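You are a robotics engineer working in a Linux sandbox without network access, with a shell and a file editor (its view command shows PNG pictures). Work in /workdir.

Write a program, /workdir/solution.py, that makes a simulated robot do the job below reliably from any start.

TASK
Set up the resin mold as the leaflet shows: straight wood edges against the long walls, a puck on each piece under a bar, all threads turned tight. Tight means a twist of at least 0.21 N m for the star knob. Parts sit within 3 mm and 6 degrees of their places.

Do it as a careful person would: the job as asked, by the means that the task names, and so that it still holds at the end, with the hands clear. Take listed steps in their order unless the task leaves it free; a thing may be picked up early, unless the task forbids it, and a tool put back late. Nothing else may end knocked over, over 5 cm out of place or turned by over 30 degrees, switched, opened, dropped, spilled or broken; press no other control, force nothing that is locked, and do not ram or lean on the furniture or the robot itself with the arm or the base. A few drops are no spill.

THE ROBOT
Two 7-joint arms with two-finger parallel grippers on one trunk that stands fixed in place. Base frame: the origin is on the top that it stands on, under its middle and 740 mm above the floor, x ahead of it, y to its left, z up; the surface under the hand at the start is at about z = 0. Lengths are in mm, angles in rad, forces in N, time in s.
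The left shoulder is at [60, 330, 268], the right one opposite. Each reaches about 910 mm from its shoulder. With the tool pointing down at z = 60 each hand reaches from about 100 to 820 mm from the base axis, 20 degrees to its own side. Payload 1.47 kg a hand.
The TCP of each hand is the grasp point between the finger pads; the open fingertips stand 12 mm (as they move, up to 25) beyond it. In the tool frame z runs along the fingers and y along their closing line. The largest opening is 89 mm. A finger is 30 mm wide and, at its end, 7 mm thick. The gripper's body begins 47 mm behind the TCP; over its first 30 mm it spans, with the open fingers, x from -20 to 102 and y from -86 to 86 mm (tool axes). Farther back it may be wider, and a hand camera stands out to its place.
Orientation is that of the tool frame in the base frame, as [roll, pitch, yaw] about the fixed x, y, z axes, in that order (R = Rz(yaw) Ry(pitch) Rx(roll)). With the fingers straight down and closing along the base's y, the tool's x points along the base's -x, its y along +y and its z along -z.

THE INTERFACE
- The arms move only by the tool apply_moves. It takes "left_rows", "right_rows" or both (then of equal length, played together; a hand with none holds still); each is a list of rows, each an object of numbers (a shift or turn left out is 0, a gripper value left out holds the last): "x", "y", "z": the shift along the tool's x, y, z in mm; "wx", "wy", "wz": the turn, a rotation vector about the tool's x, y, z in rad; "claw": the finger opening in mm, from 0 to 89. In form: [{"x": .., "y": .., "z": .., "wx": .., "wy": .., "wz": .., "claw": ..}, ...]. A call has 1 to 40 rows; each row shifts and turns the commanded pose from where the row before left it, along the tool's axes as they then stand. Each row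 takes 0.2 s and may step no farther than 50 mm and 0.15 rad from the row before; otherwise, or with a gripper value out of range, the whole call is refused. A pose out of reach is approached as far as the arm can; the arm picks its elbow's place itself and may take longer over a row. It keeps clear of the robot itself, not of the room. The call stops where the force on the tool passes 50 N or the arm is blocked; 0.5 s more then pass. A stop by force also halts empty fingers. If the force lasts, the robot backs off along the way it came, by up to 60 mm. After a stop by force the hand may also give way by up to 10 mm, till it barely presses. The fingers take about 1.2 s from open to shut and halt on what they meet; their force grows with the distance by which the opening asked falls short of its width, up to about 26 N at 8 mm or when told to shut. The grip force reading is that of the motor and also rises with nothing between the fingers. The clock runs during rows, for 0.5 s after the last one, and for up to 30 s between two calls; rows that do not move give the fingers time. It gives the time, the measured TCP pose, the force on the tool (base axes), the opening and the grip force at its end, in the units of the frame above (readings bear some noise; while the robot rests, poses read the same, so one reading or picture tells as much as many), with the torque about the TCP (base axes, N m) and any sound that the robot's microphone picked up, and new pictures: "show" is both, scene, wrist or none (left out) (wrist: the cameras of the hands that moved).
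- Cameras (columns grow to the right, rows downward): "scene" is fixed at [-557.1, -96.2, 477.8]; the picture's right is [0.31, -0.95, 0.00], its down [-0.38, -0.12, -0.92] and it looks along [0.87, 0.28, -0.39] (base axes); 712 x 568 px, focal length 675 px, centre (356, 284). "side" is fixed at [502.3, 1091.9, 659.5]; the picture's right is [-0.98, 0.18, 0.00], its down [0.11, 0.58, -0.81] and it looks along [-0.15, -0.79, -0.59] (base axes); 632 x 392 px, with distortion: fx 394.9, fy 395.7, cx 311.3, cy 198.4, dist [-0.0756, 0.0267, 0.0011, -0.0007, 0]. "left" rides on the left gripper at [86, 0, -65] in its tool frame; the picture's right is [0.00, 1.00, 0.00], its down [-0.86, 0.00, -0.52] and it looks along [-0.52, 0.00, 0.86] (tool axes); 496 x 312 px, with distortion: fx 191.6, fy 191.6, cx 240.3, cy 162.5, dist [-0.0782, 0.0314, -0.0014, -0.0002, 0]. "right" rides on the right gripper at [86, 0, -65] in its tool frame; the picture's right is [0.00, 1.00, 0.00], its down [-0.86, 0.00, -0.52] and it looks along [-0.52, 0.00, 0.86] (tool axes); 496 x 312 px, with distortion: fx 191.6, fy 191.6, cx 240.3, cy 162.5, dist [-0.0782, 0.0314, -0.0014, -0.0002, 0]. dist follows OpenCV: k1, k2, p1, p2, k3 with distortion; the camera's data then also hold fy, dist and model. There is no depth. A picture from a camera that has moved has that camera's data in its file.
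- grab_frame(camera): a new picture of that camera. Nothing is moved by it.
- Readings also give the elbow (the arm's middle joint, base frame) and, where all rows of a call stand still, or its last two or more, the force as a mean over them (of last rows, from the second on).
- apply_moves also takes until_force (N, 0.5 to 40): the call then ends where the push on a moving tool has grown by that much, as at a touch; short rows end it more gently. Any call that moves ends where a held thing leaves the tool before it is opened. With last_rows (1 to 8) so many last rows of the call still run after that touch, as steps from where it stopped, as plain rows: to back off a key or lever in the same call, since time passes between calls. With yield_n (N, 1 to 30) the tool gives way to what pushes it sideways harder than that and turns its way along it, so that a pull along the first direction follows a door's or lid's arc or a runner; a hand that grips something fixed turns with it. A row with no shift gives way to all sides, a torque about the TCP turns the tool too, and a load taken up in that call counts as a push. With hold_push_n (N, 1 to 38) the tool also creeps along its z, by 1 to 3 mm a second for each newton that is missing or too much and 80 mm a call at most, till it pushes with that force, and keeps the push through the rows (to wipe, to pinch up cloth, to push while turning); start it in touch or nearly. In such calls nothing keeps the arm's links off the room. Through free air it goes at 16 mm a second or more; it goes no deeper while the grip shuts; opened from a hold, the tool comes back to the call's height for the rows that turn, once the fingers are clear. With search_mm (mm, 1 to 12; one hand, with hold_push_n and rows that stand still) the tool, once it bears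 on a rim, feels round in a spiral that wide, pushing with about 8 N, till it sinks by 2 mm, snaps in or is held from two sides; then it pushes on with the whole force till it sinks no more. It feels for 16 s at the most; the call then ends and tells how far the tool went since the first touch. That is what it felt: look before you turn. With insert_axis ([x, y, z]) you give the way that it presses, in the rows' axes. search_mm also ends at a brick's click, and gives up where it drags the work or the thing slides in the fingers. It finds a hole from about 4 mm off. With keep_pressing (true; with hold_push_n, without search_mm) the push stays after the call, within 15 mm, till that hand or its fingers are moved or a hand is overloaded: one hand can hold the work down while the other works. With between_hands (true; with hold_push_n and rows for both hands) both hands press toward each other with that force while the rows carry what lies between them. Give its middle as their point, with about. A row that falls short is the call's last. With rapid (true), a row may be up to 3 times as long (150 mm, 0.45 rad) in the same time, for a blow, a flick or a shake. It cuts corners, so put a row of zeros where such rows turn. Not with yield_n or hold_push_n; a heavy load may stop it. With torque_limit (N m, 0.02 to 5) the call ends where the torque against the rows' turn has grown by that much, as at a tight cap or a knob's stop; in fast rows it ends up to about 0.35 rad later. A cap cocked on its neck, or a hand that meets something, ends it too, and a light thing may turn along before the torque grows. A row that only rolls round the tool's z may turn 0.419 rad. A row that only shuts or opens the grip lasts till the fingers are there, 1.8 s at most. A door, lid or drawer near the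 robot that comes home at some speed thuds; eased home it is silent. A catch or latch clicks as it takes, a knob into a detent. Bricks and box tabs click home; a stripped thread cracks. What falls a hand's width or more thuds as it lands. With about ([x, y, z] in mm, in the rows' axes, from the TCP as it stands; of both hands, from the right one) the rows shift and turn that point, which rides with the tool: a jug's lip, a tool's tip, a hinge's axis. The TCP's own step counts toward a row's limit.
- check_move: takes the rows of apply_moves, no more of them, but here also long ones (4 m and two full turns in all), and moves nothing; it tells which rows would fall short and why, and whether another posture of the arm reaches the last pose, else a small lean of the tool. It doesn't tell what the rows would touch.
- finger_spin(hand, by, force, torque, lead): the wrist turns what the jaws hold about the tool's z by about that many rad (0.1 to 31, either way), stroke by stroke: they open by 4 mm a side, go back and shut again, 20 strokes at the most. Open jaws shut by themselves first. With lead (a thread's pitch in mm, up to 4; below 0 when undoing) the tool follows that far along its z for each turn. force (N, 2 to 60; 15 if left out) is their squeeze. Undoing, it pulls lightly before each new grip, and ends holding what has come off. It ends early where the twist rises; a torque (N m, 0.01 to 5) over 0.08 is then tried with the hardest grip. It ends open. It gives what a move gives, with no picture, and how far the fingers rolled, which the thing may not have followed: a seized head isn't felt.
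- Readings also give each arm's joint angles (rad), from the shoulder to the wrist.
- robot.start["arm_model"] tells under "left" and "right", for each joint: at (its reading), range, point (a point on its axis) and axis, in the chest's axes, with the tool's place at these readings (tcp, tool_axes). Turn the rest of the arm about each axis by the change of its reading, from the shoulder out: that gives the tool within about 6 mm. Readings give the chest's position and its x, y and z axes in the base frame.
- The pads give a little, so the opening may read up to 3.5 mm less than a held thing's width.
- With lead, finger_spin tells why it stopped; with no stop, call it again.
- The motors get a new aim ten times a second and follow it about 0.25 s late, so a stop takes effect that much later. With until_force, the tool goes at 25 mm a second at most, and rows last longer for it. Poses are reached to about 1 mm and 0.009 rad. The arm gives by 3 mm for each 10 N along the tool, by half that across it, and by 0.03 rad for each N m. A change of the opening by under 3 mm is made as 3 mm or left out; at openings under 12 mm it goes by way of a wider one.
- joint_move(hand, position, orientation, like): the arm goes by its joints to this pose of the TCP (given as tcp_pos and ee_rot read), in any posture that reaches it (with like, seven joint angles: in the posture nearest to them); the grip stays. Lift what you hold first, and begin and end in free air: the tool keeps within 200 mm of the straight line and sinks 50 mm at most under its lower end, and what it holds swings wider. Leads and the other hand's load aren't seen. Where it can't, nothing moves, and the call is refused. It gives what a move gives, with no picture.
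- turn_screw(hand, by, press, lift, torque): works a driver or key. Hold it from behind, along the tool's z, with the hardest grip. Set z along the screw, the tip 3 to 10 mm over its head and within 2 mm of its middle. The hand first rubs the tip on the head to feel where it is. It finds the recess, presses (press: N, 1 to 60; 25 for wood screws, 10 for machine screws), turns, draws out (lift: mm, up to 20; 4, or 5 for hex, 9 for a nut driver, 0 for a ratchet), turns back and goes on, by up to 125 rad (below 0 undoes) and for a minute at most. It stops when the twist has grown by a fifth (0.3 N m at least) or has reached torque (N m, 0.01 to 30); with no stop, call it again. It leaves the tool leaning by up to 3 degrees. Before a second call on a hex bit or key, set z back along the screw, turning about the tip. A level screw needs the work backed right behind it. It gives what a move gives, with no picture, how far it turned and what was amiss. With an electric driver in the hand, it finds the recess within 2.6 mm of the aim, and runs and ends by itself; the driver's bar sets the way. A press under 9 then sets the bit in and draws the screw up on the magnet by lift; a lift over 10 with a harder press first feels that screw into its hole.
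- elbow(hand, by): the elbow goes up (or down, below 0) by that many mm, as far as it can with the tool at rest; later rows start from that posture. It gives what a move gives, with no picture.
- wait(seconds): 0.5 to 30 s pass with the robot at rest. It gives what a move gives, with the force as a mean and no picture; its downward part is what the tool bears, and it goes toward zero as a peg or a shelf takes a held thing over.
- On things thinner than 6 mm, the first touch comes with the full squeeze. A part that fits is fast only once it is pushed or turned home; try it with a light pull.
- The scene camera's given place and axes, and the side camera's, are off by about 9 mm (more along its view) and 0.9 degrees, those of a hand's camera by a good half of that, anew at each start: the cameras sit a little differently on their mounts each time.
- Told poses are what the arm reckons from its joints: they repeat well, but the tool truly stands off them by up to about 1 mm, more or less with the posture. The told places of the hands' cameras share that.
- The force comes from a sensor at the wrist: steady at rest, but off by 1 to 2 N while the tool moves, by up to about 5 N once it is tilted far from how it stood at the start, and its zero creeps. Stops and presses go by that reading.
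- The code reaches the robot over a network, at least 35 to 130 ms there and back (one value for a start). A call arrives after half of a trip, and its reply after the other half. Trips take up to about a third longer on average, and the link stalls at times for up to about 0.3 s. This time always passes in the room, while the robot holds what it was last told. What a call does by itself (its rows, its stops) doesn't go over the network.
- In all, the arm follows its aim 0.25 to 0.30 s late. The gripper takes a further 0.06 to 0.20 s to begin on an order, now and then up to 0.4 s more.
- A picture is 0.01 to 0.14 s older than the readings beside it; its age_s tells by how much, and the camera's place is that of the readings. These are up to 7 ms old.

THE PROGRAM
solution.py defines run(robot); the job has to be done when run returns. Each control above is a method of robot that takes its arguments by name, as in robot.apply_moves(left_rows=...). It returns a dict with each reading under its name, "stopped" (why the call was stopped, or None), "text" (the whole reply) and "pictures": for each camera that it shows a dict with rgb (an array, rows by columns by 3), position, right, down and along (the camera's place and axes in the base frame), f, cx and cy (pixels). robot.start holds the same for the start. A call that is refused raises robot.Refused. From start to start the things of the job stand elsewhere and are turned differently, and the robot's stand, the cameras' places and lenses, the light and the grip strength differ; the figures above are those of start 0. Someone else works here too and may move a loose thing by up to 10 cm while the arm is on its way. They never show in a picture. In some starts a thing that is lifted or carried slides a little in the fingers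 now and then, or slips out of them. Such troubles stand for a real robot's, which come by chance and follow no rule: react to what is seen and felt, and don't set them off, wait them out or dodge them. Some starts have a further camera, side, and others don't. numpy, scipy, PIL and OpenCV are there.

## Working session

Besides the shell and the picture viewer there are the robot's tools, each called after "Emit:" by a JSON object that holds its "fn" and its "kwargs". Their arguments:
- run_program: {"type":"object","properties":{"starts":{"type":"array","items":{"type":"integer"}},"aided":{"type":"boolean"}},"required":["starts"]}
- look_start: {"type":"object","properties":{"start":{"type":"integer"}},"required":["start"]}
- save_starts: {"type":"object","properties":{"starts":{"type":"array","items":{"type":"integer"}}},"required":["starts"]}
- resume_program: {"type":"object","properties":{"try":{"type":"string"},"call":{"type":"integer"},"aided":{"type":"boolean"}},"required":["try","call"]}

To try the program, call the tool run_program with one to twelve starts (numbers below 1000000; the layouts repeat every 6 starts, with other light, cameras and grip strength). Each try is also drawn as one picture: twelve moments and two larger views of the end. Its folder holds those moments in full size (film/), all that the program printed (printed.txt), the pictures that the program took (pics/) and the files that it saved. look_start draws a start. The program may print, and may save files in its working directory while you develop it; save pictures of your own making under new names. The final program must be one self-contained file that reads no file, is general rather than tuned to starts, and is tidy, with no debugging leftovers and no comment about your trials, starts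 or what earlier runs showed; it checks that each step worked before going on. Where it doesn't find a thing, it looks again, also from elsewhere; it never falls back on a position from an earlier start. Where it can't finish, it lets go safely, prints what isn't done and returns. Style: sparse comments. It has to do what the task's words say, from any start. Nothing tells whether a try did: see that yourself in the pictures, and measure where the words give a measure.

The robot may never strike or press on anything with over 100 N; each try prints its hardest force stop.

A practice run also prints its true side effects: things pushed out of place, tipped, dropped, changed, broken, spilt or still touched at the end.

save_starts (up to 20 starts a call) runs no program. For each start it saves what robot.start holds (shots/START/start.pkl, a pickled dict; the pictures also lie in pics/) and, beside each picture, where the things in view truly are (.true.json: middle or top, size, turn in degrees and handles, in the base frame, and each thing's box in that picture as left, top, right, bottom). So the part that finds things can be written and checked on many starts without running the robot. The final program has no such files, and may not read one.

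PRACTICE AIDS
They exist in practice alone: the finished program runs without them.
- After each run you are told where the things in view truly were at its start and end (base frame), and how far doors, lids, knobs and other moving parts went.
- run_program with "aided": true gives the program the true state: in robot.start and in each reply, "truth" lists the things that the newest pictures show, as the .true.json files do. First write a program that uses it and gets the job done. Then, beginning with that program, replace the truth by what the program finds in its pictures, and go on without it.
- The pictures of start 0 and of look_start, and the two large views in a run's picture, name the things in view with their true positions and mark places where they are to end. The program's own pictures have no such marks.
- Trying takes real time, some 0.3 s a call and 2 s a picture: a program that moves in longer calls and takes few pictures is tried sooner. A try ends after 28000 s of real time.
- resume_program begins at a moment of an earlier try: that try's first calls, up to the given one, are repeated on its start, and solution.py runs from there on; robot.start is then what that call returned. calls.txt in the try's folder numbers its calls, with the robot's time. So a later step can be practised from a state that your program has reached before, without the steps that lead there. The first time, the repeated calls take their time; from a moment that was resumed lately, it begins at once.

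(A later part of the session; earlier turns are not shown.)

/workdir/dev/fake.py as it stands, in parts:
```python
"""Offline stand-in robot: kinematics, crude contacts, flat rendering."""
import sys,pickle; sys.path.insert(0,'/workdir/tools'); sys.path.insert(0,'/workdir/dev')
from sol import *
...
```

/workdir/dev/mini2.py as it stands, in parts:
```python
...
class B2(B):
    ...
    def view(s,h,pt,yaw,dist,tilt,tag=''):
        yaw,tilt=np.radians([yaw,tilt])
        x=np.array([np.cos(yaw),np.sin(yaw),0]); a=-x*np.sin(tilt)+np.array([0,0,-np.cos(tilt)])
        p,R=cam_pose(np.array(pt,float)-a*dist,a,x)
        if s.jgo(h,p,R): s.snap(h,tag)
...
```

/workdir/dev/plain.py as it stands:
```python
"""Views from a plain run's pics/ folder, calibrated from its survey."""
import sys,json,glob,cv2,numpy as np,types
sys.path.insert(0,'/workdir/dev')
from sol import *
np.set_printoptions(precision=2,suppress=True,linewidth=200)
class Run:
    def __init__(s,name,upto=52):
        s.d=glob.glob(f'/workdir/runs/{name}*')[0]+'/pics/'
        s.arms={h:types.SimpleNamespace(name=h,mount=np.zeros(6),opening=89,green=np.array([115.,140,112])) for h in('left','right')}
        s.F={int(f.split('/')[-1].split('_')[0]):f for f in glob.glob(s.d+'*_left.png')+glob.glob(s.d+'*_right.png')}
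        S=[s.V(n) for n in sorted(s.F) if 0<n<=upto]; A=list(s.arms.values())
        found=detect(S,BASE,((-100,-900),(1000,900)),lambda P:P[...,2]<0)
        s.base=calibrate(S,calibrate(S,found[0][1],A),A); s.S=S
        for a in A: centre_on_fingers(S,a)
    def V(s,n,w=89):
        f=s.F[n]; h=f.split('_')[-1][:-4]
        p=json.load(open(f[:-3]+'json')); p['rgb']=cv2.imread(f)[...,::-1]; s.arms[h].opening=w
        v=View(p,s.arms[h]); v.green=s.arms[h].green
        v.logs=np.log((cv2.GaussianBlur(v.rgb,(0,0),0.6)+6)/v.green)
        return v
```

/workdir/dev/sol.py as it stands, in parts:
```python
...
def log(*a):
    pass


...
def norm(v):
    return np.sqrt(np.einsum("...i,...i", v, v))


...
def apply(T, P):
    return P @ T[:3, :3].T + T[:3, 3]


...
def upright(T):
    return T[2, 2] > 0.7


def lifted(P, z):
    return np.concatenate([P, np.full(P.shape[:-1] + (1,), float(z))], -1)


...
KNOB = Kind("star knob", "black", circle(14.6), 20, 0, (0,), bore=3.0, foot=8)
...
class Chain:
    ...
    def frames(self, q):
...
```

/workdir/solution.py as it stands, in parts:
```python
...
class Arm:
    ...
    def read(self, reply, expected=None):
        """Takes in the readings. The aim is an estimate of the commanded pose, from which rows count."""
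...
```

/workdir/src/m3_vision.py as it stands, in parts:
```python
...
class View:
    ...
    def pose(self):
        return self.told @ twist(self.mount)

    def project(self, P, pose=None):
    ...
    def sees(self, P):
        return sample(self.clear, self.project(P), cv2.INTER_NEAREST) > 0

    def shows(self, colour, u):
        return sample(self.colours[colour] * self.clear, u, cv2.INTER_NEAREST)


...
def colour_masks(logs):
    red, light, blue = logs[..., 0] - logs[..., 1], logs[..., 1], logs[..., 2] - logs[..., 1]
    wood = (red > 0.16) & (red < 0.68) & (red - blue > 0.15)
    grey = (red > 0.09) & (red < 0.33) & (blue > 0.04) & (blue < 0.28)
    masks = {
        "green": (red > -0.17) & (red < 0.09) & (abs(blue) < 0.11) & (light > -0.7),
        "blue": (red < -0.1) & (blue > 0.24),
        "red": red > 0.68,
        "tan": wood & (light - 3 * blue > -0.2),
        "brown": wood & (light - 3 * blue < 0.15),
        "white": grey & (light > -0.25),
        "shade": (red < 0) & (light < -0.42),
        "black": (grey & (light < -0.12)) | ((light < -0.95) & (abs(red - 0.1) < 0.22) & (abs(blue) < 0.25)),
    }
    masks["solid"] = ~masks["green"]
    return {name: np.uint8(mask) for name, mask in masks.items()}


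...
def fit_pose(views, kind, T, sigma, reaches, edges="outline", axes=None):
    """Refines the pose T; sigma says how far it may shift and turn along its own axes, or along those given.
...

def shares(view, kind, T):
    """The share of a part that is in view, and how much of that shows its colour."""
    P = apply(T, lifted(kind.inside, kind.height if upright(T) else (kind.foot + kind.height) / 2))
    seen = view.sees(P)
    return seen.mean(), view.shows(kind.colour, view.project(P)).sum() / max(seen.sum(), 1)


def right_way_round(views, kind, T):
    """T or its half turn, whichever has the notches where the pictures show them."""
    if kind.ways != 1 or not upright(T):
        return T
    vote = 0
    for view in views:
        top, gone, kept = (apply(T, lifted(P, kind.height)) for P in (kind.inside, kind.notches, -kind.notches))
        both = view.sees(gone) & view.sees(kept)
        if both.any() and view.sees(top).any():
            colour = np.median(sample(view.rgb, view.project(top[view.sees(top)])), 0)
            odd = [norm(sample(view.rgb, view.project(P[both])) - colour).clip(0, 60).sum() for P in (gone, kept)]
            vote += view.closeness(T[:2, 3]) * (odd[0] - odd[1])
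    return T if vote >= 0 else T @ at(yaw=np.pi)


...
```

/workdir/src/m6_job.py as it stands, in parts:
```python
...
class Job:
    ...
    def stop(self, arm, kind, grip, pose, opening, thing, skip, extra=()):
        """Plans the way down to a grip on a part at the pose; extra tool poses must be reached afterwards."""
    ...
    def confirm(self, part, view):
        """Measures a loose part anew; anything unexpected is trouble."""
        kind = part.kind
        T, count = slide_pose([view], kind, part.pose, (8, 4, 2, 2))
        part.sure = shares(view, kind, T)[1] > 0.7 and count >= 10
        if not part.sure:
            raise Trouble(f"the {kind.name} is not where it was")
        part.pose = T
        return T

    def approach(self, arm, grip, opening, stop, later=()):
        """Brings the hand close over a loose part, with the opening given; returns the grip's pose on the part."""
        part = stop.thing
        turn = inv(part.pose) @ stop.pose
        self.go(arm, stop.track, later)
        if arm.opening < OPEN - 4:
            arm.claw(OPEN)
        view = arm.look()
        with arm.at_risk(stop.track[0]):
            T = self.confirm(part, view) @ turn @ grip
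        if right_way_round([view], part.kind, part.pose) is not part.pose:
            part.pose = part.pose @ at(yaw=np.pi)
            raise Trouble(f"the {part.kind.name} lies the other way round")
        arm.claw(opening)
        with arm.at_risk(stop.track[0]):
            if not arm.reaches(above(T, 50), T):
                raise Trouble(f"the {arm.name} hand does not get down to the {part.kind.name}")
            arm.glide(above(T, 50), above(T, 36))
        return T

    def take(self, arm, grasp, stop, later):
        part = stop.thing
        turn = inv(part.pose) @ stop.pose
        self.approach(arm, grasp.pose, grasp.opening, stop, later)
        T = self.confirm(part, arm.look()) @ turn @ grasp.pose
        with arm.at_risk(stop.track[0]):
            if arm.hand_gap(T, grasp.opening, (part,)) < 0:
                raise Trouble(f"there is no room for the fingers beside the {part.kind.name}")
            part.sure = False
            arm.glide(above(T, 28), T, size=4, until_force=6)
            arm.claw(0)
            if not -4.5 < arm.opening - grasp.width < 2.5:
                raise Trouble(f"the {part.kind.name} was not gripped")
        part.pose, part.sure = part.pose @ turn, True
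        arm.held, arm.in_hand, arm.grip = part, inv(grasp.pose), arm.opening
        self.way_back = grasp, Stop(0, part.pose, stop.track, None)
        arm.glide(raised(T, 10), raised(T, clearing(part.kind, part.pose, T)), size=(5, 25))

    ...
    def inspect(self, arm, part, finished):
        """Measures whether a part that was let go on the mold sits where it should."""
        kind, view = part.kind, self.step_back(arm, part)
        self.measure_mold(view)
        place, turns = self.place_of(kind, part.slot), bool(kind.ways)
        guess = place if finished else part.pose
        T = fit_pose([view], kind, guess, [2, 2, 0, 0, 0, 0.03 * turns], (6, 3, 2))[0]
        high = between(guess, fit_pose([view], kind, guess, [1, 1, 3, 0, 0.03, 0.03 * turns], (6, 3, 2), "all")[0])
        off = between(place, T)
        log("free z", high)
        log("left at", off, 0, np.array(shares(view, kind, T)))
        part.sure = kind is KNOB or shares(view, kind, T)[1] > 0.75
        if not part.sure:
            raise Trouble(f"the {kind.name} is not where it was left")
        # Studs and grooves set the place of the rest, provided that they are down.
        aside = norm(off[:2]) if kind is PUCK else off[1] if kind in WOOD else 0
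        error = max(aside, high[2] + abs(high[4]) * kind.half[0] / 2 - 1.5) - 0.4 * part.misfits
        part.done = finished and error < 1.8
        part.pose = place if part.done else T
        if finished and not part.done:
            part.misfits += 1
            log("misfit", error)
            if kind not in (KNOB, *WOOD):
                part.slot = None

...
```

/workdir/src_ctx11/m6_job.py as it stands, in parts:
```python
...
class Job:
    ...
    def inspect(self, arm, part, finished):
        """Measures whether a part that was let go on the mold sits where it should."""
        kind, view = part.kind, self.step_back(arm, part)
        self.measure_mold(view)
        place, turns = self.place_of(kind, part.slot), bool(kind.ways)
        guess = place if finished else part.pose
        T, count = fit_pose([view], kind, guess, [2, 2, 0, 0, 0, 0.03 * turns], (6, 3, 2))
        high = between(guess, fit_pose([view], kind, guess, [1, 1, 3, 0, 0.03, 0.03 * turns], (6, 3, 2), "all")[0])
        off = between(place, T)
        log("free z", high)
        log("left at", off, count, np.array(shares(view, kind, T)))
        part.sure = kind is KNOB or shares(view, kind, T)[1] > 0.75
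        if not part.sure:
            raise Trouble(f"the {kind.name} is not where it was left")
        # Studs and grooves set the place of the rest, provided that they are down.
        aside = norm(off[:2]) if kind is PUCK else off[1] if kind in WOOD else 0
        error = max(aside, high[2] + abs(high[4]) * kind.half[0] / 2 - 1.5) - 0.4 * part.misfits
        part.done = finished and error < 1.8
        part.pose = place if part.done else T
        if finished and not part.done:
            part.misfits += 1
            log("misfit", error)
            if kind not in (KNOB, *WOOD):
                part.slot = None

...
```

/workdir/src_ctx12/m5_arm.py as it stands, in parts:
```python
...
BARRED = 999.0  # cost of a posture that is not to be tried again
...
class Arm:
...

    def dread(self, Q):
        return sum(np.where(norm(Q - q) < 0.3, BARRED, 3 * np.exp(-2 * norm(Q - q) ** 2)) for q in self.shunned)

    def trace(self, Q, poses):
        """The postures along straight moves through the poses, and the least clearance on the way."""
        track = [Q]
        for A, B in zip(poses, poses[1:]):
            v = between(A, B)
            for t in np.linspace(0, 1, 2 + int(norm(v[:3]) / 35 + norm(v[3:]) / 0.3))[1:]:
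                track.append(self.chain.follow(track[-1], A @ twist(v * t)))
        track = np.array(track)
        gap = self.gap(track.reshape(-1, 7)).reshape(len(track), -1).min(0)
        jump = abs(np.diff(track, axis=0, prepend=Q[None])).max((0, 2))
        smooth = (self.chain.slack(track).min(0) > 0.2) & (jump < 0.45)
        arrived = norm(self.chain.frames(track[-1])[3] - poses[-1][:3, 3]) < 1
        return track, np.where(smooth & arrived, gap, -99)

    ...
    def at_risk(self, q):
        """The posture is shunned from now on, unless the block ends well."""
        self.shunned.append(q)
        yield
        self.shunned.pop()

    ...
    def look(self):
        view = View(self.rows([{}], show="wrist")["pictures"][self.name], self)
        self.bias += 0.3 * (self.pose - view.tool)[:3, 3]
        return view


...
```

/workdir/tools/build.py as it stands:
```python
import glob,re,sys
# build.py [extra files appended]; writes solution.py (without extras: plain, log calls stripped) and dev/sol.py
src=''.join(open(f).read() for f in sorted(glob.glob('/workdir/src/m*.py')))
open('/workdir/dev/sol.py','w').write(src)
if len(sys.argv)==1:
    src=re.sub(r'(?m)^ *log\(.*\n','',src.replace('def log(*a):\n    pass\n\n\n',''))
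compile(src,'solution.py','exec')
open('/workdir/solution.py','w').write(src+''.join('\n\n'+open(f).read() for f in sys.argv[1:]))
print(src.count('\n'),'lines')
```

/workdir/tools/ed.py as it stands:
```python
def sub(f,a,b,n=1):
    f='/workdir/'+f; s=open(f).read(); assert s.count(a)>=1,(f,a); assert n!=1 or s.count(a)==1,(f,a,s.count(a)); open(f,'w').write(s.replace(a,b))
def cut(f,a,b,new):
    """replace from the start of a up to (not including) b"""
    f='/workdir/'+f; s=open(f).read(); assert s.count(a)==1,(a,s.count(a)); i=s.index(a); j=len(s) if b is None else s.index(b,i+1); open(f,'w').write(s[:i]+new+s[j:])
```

View /workdir/view/a.png

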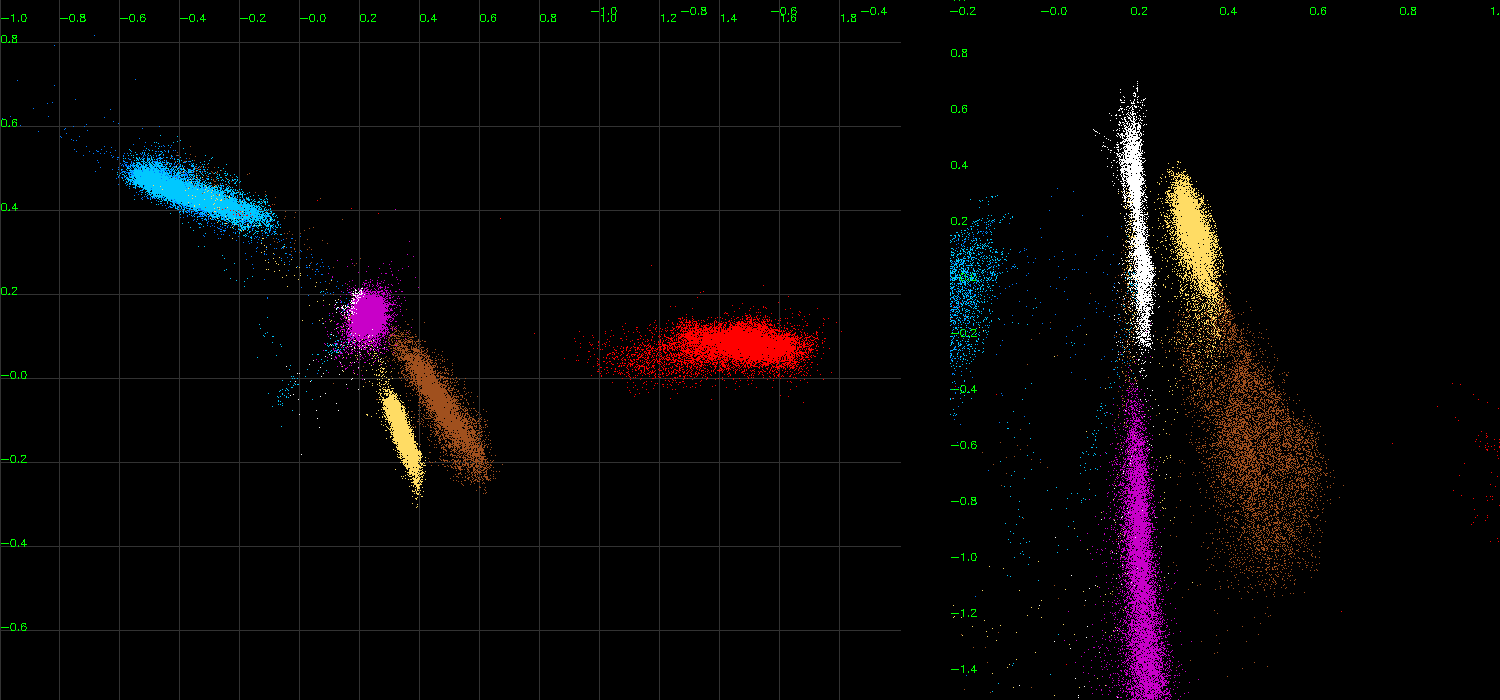

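```bash
cd /workdir; cat > dev/ends.txt <<'E'
85 386 145 -138.4 L 340 196 -138 431 95 42 C 386 145 -138 301 71 -138 469 220 -138 W 318 136 -139 403 211 -138 M 368 81 42 452 155 42 P 317 139 370 79 453 153 401 212 B 428 183 41 344 108 41
68 371 217 -137.4 L 325 268 -138 416 167 43 C 453 293 42 370 217 43 288 140 -138 W 303 206 -138 386 282 -138 M 436 227 43 354 151 43 P 302 209 440 225 357 149 384 285 B 412 254 43 330 179 -138
72 387 200 -128.3 L 440 158 52 333 243 -128 C 457 288 -128 387 200 -129 317 112 -128 W 393 268 -128 322 179 -129 M 380 132 52 451 221 52 P 321 182 384 132 454 220 391 269 B 353 155 52 422 243 52
73 384 144 -139 L 340 195 -139 429 92 41 C 385 143 -139 469 218 -139 300 70 41 W 317 135 -139 402 209 -139 M 366 78 41 450 152 41 P 317 139 369 76 453 150 401 210 B 427 180 41 343 106 -139
86 370 218 -137 L 322 268 -137 416 169 43 C 452 295 43 370 218 44 288 141 -137 W 303 208 -137 384 283 -137 M 436 229 43 353 152 43 P 382 287 356 150 301 210 437 227 B 410 255 43 328 180 43
87 439 -155 -40.6 L 395 -207 -41 484 -104 140 C 525 -228 -41 439 -155 -41 354 -83 139 W 372 -148 -41 458 -221 -41 M 421 -91 140 507 -164 140 P 509 -161 455 -222 423 -89 370 -150 B 397 -119 139 481 -192 140
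88 373 197 -133.8 L 324 245 -134 422 150 47 C 450 279 -134 373 197 -134 295 117 -134 W 307 182 -134 385 264 -134 M 438 212 47 361 130 47 P 441 210 305 185 384 265 364 128 B 411 238 46 334 156 -134
89 380 164 -132.5 L 430 118 48 329 209 -133 C 380 163 -132 456 247 -132 305 80 -132 W 314 147 -133 390 230 -133 M 444 179 48 369 96 48 P 373 95 313 151 448 177 388 231 B 418 204 -132 343 122 48
90 388 200 -128.6 L 334 242 -129 441 157 52 C 458 287 -128 388 200 -129 317 112 -129 W 394 266 -129 323 179 -129 M 381 132 51 451 220 52 P 322 182 385 130 454 218 392 268 B 353 156 52 423 243 52
91 384 145 -138.4 L 338 196 -138 429 94 42 C 384 145 -139 467 220 -139 299 71 42 W 316 135 -139 400 211 -138 M 365 80 41 450 154 42 P 314 138 368 78 452 152 398 212 B 426 182 42 342 108 42
92 371 217 -137 L 324 268 -137 417 168 43 C 453 294 43 371 218 44 288 141 -137 W 304 205 -138 386 283 -137 M 437 229 43 354 152 43 P 301 210 438 227 356 151 384 286 B 412 255 43 329 180 43
93 439 -155 -40 L 395 -208 -40 483 -104 140 C 526 -227 -40 440 -155 -40 354 -83 140 W 373 -148 -40 459 -221 -40 M 508 -164 140 421 -92 140 P 509 -161 457 -222 423 -89 371 -149 B 397 -119 140 483 -191 140
94 373 198 -134 L 323 245 -134 421 150 46 C 451 278 -134 372 197 -134 294 118 -134 W 307 182 -135 384 264 -134 M 360 131 46 437 211 46 P 441 209 305 186 383 266 362 129 B 412 238 46 334 157 -134
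96 388 202 -128 L 442 160 52 335 245 -128 C 457 291 -128 389 201 -128 319 113 -128 W 393 270 -128 324 180 -128 M 383 134 52 452 222 52 P 321 182 456 221 391 271 387 133 B 354 158 52 423 246 52
97 384 144 -138.6 L 339 196 -139 430 93 42 C 385 144 -139 301 69 -138 468 219 -138 W 317 135 -139 402 210 -139 M 450 153 42 367 79 42 P 315 139 452 152 369 76 400 211 B 426 182 41 343 107 41
E
cat > tools/chk2.py <<'E'
"""like chk.py, but the base pose is refined (within its rounding) from walls and bars; prints offsets per slot and their statistics"""
import sys,re,numpy as np
np.set_printoptions(precision=1,suppress=True,linewidth=200)
S={'L':[(0,68),(0,-68)],'C':[(x,0) for x in(0,-112,112)],'W':[(x,-37.5) for x in(-56,56)],'M':[(x,37.5) for x in(-56,56)],'P':[(x,y) for x in(-56,56) for y in(-40,40)],'B':[(x,0) for x in(-56,56)]}
A={}
for l in sys.stdin:
    t=l.split()
    if not t: continue
    b0=np.array(list(map(float,t[1:4]))); items=[]
    for k,body in re.findall(r'([LCWMPB])([-\d\s.]+)',' '.join(t[4:])):
        v=list(map(float,body.split())); n=2 if k=='P' else 3
        items+=[(k,*v[i:i+2]) for i in range(0,len(v),n)]
    def offs(b):
        c,s=np.cos(np.radians(b[2])),np.sin(np.radians(b[2])); o={}
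        for k,x,y in items:
            u,v=c*(x-b[0])+s*(y-b[1]),-s*(x-b[0])+c*(y-b[1]); sl=min(S[k],key=lambda q:np.hypot(q[0]-u,q[1]-v)); o[k,sl]=np.array([u-sl[0],v-sl[1]])
        return o
    b0=min((b0,b0+[0,0,180]),key=lambda b:sum(np.hypot(*o) for o in offs(b).values()))
    G=[b0+[x,y,a] for x in(-.4,-.2,0,.2,.4) for y in(-.4,-.2,0,.2,.4) for a in np.arange(-.5,.51,.1)]
    b=min(G,key=lambda b:sum(o@o for (k,_),o in offs(b).items() if k in 'LCB')+2*((b-b0)[:2]**2).sum()); o=offs(b)
    print(t[0],len(o),' '.join(f'{k} {max(np.hypot(*x) for (kk,_),x in o.items() if kk==k):.1f}' for k in S),'|',*[o[k] for k in sorted(o) if k[0] in 'PM'])
    for k,x in o.items(): A.setdefault(k,[]).append(x)
for k in sorted(A): print(k,np.mean(A[k],0),np.std(A[k],0))
E
python tools/chk2.py < dev/ends.txt
```

```text
85 15 L 0.4 C 1.0 W 0.9 M 1.1 P 1.0 B 0.7 | [ 0.  -0.5] [-0.  -1.1] [0.2 0.5] [ 0.6 -0.8] [-0.5 -0.9] [-0.2 -0.8]
68 15 L 1.2 C 1.0 W 1.1 M 1.2 P 1.1 B 0.7 | [ 1.  -0.7] [ 0.8 -0.3] [-0.  -1.1] [-0.6  0.9] [-0.2 -0.7] [-0.1  0.7]
72 15 L 1.2 C 0.6 W 1.2 M 1.7 P 1.4 B 1.2 | [-0.4 -0.5] [ 1.5 -0.9] [-0.7  0.2] [-1.4 -0. ] [-1.1 -0.7] [-1.  -0.2]
73 15 L 0.4 C 0.8 W 0.6 M 1.3 P 2.3 B 1.1 | [ 1.  -0.7] [ 1.  -0.2] [-0.2  0.9] [0.1 0.3] [-2.2 -0.8] [0.  0.8]
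86 15 L 1.1 C 0.8 W 1.0 M 1.5 P 1.8 B 1.4 | [ 0.1 -0.1] [ 1.3 -0.8] [-0.3 -1.8] [ 0.7 -0.4] [-0.5 -1.1] [0.5 0.3]
87 15 L 0.7 C 0.6 W 0.9 M 1.1 P 1.3 B 0.8 | [ 0.3 -0.3] [ 1.1 -0. ] [-0.1 -0.8] [ 0.6 -0. ] [-0.7 -0.4] [0.7 1.1]
88 15 L 0.7 C 0.7 W 0.8 M 1.0 P 1.6 B 0.9 | [ 0.4 -0.4] [0.9 0.5] [-0.6  1.4] [-0.2  0.6] [-0.2 -0.5] [0.3 1.6]
89 15 L 0.8 C 0.8 W 0.9 M 1.9 P 2.1 B 1.2 | [ 1.8 -0.5] [ 1.7 -0.5] [0.8 0.6] [0.6 1.3] [-1.6 -1.4] [-0.3  0.6]
90 15 L 0.8 C 0.7 W 0.8 M 1.1 P 1.4 B 0.3 | [ 0.5 -1. ] [ 0.9 -0.4] [0.1 0.4] [0.2 0.1] [-1.1 -0.3] [-0.   1.4]
91 15 L 0.5 C 0.9 W 1.3 M 1.6 P 1.2 B 0.6 | [0.5 0. ] [ 1.2 -1.1] [ 0.9 -0.4] [0.3 0.3] [ 0.8 -0.8] [ 0.3 -0.1]
92 15 L 0.8 C 0.7 W 2.0 M 1.2 P 1.8 B 0.7 | [-0.7 -1. ] [ 0.6 -0.7] [-0.4 -1.3] [-0.  -1.3] [ 0.2 -1.8] [-0.2 -1.1]
93 15 L 1.0 C 0.8 W 1.3 M 2.2 P 1.1 B 0.7 | [ 1.3 -0.9] [ 2.2 -0.1] [-0.4  0.8] [0.9 0.2] [0.4 0.1] [1.  0.3]
94 15 L 0.9 C 0.8 W 1.7 M 1.6 P 1.0 B 0.7 | [ 1.4 -0.8] [ 0.5 -0. ] [-0.2 -0.3] [0.1 1. ] [-0.5 -0.3] [0.5 0.3]
96 15 L 1.1 C 1.2 W 1.0 M 1.1 P 1.7 B 0.2 | [1.1 0.3] [0.9 0.1] [ 0.  -0.4] [-0.6  1.6] [ 1.3 -0.8] [-0.8  1.4]
97 15 L 1.1 C 0.6 W 1.0 M 1.3 P 2.5 B 0.5 | [ 1.2 -0.3] [ 0.4 -0.5] [-0.2  0.6] [ 0.4 -0.8] [-0.8 -2.4] [0.9 0.6]
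('B', (-56, 0)) [0.1 0.3] [0.4 0.4]
('B', (56, 0)) [-0.   0.2] [0.3 0.6]
('C', (-112, 0)) [-0.3 -0.2] [0.3 0.3]
('C', (0, 0)) [0.  0.3] [0.4 0.4]
('C', (112, 0)) [ 0.4 -0. ] [0.3 0.5]
('L', (0, -68)) [-0.1 -0.5] [0.6 0.4]
('L', (0, 68)) [ 0.1 -0.1] [0.3 0.4]
('M', (-56, 37.5)) [ 0.6 -0.5] [0.7 0.4]
('M', (56, 37.5)) [ 1.  -0.4] [0.5 0.4]
('P', (-56, -40)) [-0.1 -0.1] [0.4 0.9]
('P', (-56, 40)) [0.1 0.2] [0.6 0.8]
('P', (56, -40)) [-0.4 -0.8] [0.9 0.6]
('P', (56, 40)) [0.1 0.5] [0.6 0.8]
('W', (-56, -37.5)) [-0.  -0.1] [0.6 0.4]
('W', (56, -37.5)) [ 0.8 -0. ] [0.5 0.7]
```

```bash
cd /workdir; cat > /tmp/e.py <<'E'
import sys; sys.path.insert(0,'/workdir/tools')
from ed import *
sub('src/m3_vision.py','''"blue": (red < -0.1) & (blue > 0.24),''','''"blue": (red < 0.03) & (blue > 0.24) & (blue - red > 0.29),''')
cut('src/m3_vision.py','def shares(','def right_way_round','''def shares(view, kind, T, colour=None):
    """The share of a part that is in view, and how much of that shows its own colour or the one given."""
    P = apply(T, lifted(kind.inside, kind.height if upright(T) else (kind.foot + kind.height) / 2))
    seen = view.sees(P)
    return seen.mean(), view.shows(colour or kind.colour, view.project(P)).sum() / max(seen.sum(), 1)


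def borne_out(view, kind, T, count):
    """Whether the part shows at T. Where many edge points match, glare may hide some of its colour."""
    own, table = (shares(view, kind, T, colour)[1] for colour in (kind.colour, "green"))
    return own > 0.72 or (own > 0.35 and table < 0.1 and count > max(20, len(kind.points) / 4))


''')
sub('src/m6_job.py','part.sure = shares(view, kind, T)[1] > 0.7 and count >= 10','part.sure = count >= 10 and borne_out(view, kind, T, count)')
sub('src/m6_job.py','''        T = fit_pose([view], kind, guess, [2, 2, 0, 0, 0, 0.03 * turns], (6, 3, 2))[0]
''','''        T, count = fit_pose([view], kind, guess, [2, 2, 0, 0, 0, 0.03 * turns], (6, 3, 2))
''')
sub('src/m6_job.py','log("left at", off, 0, ','log("left at", off, count, ')
sub('src/m6_job.py','part.sure = kind is KNOB or shares(view, kind, T)[1] > 0.75','part.sure = kind is KNOB or borne_out(view, kind, T, count)')
sub('src/m6_job.py','''        T = self.confirm(part, arm.look()) @ turn @ grasp.pose
        with arm.at_risk(stop.track[0]):
''','''        with arm.at_risk(stop.track[0]):
            T = self.confirm(part, arm.look()) @ turn @ grasp.pose
''')
cut('src/m5_arm.py','    def dread(self, Q):','    def trace(','''    def dread(self, Q):
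        """Cost of postures like those that led to trouble, and of others that put the hand in the same way."""
        cost, (p, R) = 0, self.chain.frames(Q)[3:]
        for q in self.shunned:
            T = self.chain.pose(q)
            alike = np.exp(-(norm(p - T[:3, 3]) / 50) ** 2 - 5 * ((R - T[:3, :3]) ** 2).sum((1, 2)))
            cost += np.where(norm(Q - q) < 0.3, BARRED, 3 * np.exp(-2 * norm(Q - q) ** 2) + 1.5 * alike)
        return cost

''')
E
python /tmp/e.py; python tools/build.py; grep -n "dread" src/*.py; cd dev; python t_95.py | grep float; python - <<'E'
from plain import *
R=Run('035_start95'); ims=[]
for n in (14,17,19,22,168,176):
    v=R.V(n); r,b=v.logs[...,0]-v.logs[...,1],v.logs[...,2]-v.logs[...,1]
    old=(r<-.1)&(b>.24); im=np.uint8(v.rgb); im[(v.colours['blue']>0)&~old]=(255,0,255); ims.append(im)
cv2.imwrite('../view/a.png',np.vstack([np.hstack(ims[:3]),np.hstack(ims[3:])])[...,::-1])
E
```

```text
2120 lines
src/m5_arm.py:103:                + 0.1 * norm(Q - self.q) + self.dread(Q))
src/m5_arm.py:112:    def dread(self, Q):
src/m6_job.py:159:                + 0.3 * norm(Q - other.q) + (crowding(other.gap(Q, True)) + 1 + other.dread(Q)) * moving)
172 [-0.6   0.06 -0.    0.    0.    0.  ] 127 (np.float64(1.0), np.float64(1.0)) [ 93.08 115.78  91.5 ]
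176 [-0.29  0.38  0.    0.    0.    0.  ] 120 (np.float64(1.0), np.float64(1.0)) [ 97.86 122.45  95.96]
193 [0.   0.03 0.   0.   0.   0.  ] 122 (np.float64(1.0), np.float64(1.0)) [ 94.98 118.11  93.36]
197 [-0.3  0.6  0.   0.   0.  -0. ] 112 (np.float64(1.0), np.float64(1.0)) [ 89.42 112.07  87.7 ]
218 [-0.72  0.38  0.    0.    0.    0.  ] 117 (np.float64(1.0), np.float64(1.0)) [ 87.27 109.42  85.62]
```

View /workdir/view/a.png

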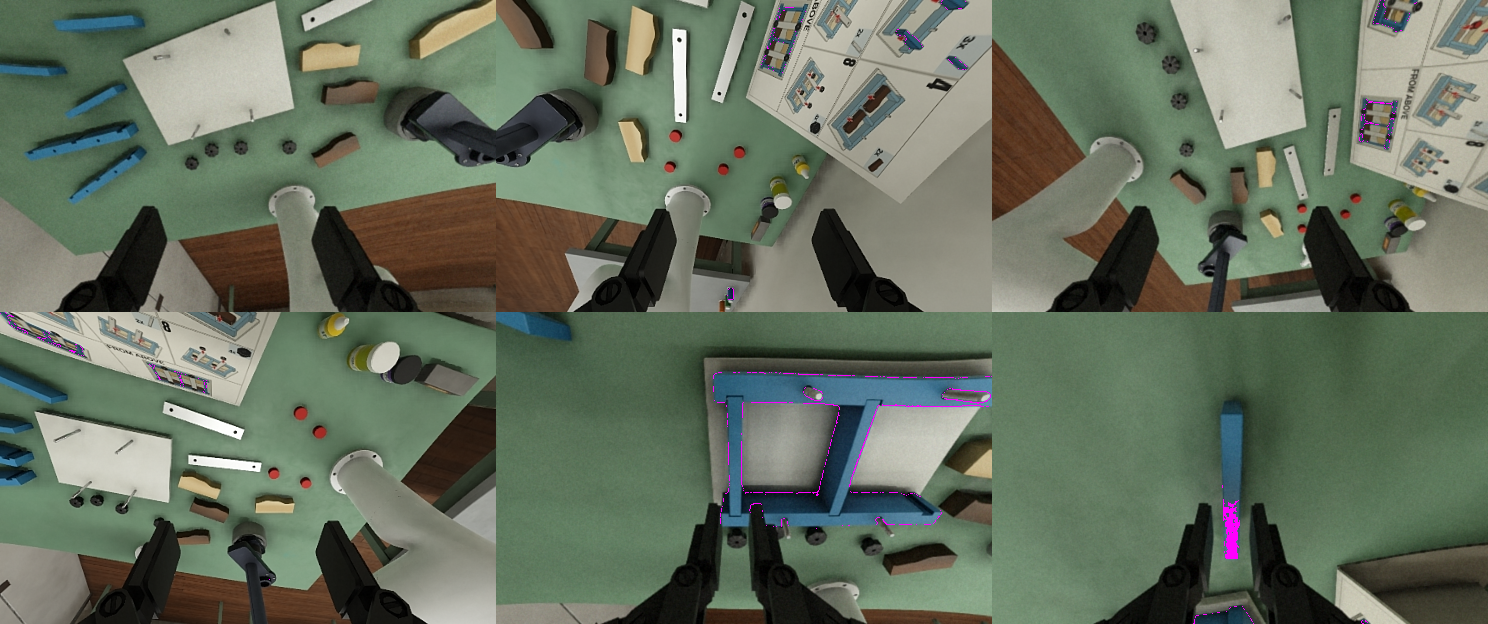

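```bash
cd /workdir && ls && wc -l solution.py && awk 'length>120' solution.py | wc -l
```

```text
dev
final_v1.py
final_v2.py
pics
runs
shots
solution.py
src
src_ctx10
src_ctx11
src_ctx12
src_ctx5
src_ctx8
start0
tools
view
2120 solution.py
0
```

```bash
cd /workdir && cat tools/chk.py && cat tools/chk2.py && tail -15 dev/ends.txt && ls runs | tail -20
```

```text
"""stdin lines: start | base x y yaw | L x y yaw ... ; letters L C W M P B. Prints worst offset (mm) and turn (deg) per kind."""
import sys,re,numpy as np
S={'L':[(0,68,180),(0,-68,0)],'C':[(x,0,0) for x in(0,-112,112)],'W':[(x,-37.5,0) for x in(-56,56)],'M':[(x,37.5,180) for x in(-56,56)],'P':[(x,y,0) for x in(-56,56) for y in(-40,40)],'B':[(x,0,0) for x in(-56,56)]}
for l in sys.stdin:
    t=l.split()
    if not t: continue
    bx,by,ba=map(float,t[1:4]); items=[]; 
    for k,body in re.findall(r'([LCWMPB])([-\d\s.]+)',' '.join(t[4:])):
        v=list(map(float,body.split())); n=2 if k=='P' else 3
        items+=[(k,*v[i:i+n],0)[:4] for i in range(0,len(v),n)]
    res=[]
    for a in (ba,ba+180):
        c,s=np.cos(np.radians(a)),np.sin(np.radians(a)); out={}; used=set()
        for k,x,y,yaw in items:
            u,v=c*(x-bx)+s*(y-by),-s*(x-bx)+c*(y-by); sl=min(S[k],key=lambda q:np.hypot(q[0]-u,q[1]-v)); used.add((k,sl))
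            m=180 if k in 'CB' else 360; d=0 if k=='P' else abs((yaw-a-sl[2]+m/2)%m-m/2)
            out[k]=np.maximum(out.get(k,0),[np.hypot(sl[0]-u,sl[1]-v),d])
        res.append((max(o[0] for o in out.values()),a,len(used),out))
    w,a,n,out=min(res,key=lambda r:r[0]); print(t[0],'slots',n,'frame',a,' '.join(f'{k} {o[0]:.1f}/{o[1]:.0f}' for k,o in out.items()))
"""like chk.py, but the base pose is refined (within its rounding) from walls and bars; prints offsets per slot and their statistics"""
import sys,re,numpy as np
np.set_printoptions(precision=1,suppress=True,linewidth=200)
S={'L':[(0,68),(0,-68)],'C':[(x,0) for x in(0,-112,112)],'W':[(x,-37.5) for x in(-56,56)],'M':[(x,37.5) for x in(-56,56)],'P':[(x,y) for x in(-56,56) for y in(-40,40)],'B':[(x,0) for x in(-56,56)]}
A={}
for l in sys.stdin:
    t=l.split()
    if not t: continue
    b0=np.array(list(map(float,t[1:4]))); items=[]
    for k,body in re.findall(r'([LCWMPB])([-\d\s.]+)',' '.join(t[4:])):
        v=list(map(float,body.split())); n=2 if k=='P' else 3
        items+=[(k,*v[i:i+2]) for i in range(0,len(v),n)]
    def offs(b):
        c,s=np.cos(np.radians(b[2])),np.sin(np.radians(b[2])); o={}
        for k,x,y in items:
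            u,v=c*(x-b[0])+s*(y-b[1]),-s*(x-b[0])+c*(y-b[1]); sl=min(S[k],key=lambda q:np.hypot(q[0]-u,q[1]-v)); o[k,sl]=np.array([u-sl[0],v-sl[1]])
        return o
    b0=min((b0,b0+[0,0,180]),key=lambda b:sum(np.hypot(*o) for o in offs(b).values()))
    G=[b0+[x,y,a] for x in(-.4,-.2,0,.2,.4) for y in(-.4,-.2,0,.2,.4) for a in np.arange(-.5,.51,.1)]
    b=min(G,key=lambda b:sum(o@o for (k,_),o in offs(b).items() if k in 'LCB')+2*((b-b0)[:2]**2).sum()); o=offs(b)
    print(t[0],len(o),' '.join(f'{k} {max(np.hypot(*x) for (kk,_),x in o.items() if kk==k):.1f}' for k in S),'|',*[o[k] for k in sorted(o) if k[0] in 'PM'])
    for k,x in o.items(): A.setdefault(k,[]).append(x)
for k in sorted(A): print(k,np.mean(A[k],0),np.std(A[k],0))
85 386 145 -138.4 L 340 196 -138 431 95 42 C 386 145 -138 301 71 -138 469 220 -138 W 318 136 -139 403 211 -138 M 368 81 42 452 155 42 P 317 139 370 79 453 153 401 212 B 428 183 41 344 108 41
68 371 217 -137.4 L 325 268 -138 416 167 43 C 453 293 42 370 217 43 288 140 -138 W 303 206 -138 386 282 -138 M 436 227 43 354 151 43 P 302 209 440 225 357 149 384 285 B 412 254 43 330 179 -138
72 387 200 -128.3 L 440 158 52 333 243 -128 C 457 288 -128 387 200 -129 317 112 -128 W 393 268 -128 322 179 -129 M 380 132 52 451 221 52 P 321 182 384 132 454 220 391 269 B 353 155 52 422 243 52
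73 384 144 -139 L 340 195 -139 429 92 41 C 385 143 -139 469 218 -139 300 70 41 W 317 135 -139 402 209 -139 M 366 78 41 450 152 41 P 317 139 369 76 453 150 401 210 B 427 180 41 343 106 -139
86 370 218 -137 L 322 268 -137 416 169 43 C 452 295 43 370 218 44 288 141 -137 W 303 208 -137 384 283 -137 M 436 229 43 353 152 43 P 382 287 356 150 301 210 437 227 B 410 255 43 328 180 43
87 439 -155 -40.6 L 395 -207 -41 484 -104 140 C 525 -228 -41 439 -155 -41 354 -83 139 W 372 -148 -41 458 -221 -41 M 421 -91 140 507 -164 140 P 509 -161 455 -222 423 -89 370 -150 B 397 -119 139 481 -192 140
88 373 197 -133.8 L 324 245 -134 422 150 47 C 450 279 -134 373 197 -134 295 117 -134 W 307 182 -134 385 264 -134 M 438 212 47 361 130 47 P 441 210 305 185 384 265 364 128 B 411 238 46 334 156 -134
89 380 164 -132.5 L 430 118 48 329 209 -133 C 380 163 -132 456 247 -132 305 80 -132 W 314 147 -133 390 230 -133 M 444 179 48 369 96 48 P 373 95 313 151 448 177 388 231 B 418 204 -132 343 122 48
90 388 200 -128.6 L 334 242 -129 441 157 52 C 458 287 -128 388 200 -129 317 112 -129 W 394 266 -129 323 179 -129 M 381 132 51 451 220 52 P 322 182 385 130 454 218 392 268 B 353 156 52 423 243 52
91 384 145 -138.4 L 338 196 -138 429 94 42 C 384 145 -139 467 220 -139 299 71 42 W 316 135 -139 400 211 -138 M 365 80 41 450 154 42 P 314 138 368 78 452 152 398 212 B 426 182 42 342 108 42
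92 371 217 -137 L 324 268 -137 417 168 43 C 453 294 43 371 218 44 288 141 -137 W 304 205 -138 386 283 -137 M 437 229 43 354 152 43 P 301 210 438 227 356 151 384 286 B 412 255 43 329 180 43
93 439 -155 -40 L 395 -208 -40 483 -104 140 C 526 -227 -40 440 -155 -40 354 -83 140 W 373 -148 -40 459 -221 -40 M 508 -164 140 421 -92 140 P 509 -161 457 -222 423 -89 371 -149 B 397 -119 140 483 -191 140
94 373 198 -134 L 323 245 -134 421 150 46 C 451 278 -134 372 197 -134 294 118 -134 W 307 182 -135 384 264 -134 M 360 131 46 437 211 46 P 441 209 305 186 383 266 362 129 B 412 238 46 334 157 -134
96 388 202 -128 L 442 160 52 335 245 -128 C 457 291 -128 389 201 -128 319 113 -128 W 393 270 -128 324 180 -128 M 383 134 52 452 222 52 P 321 182 456 221 391 271 387 133 B 354 158 52 423 246 52
97 384 144 -138.6 L 339 196 -139 430 93 42 C 385 144 -139 301 69 -138 468 219 -138 W 317 135 -139 402 210 -139 M 450 153 42 367 79 42 P 315 139 452 152 369 76 400 211 B 426 182 41 343 107 41
032_start82
032_start83
032_start84
032_start85
033_start68
033_start72
033_start73
033_start85
034_start86
034_start87
034_start88
034_start89
034_start90
034_start91
035_start92
035_start93
035_start94
035_start95
035_start96
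035_start97
```

```bash
cd /workdir && python tools/build.py && cp solution.py final_v3.py && python -c "import ast;ast.parse(open('solution.py').read())" && python -m pyflakes solution.py 2>/dev/null
```

```text
2120 lines
```

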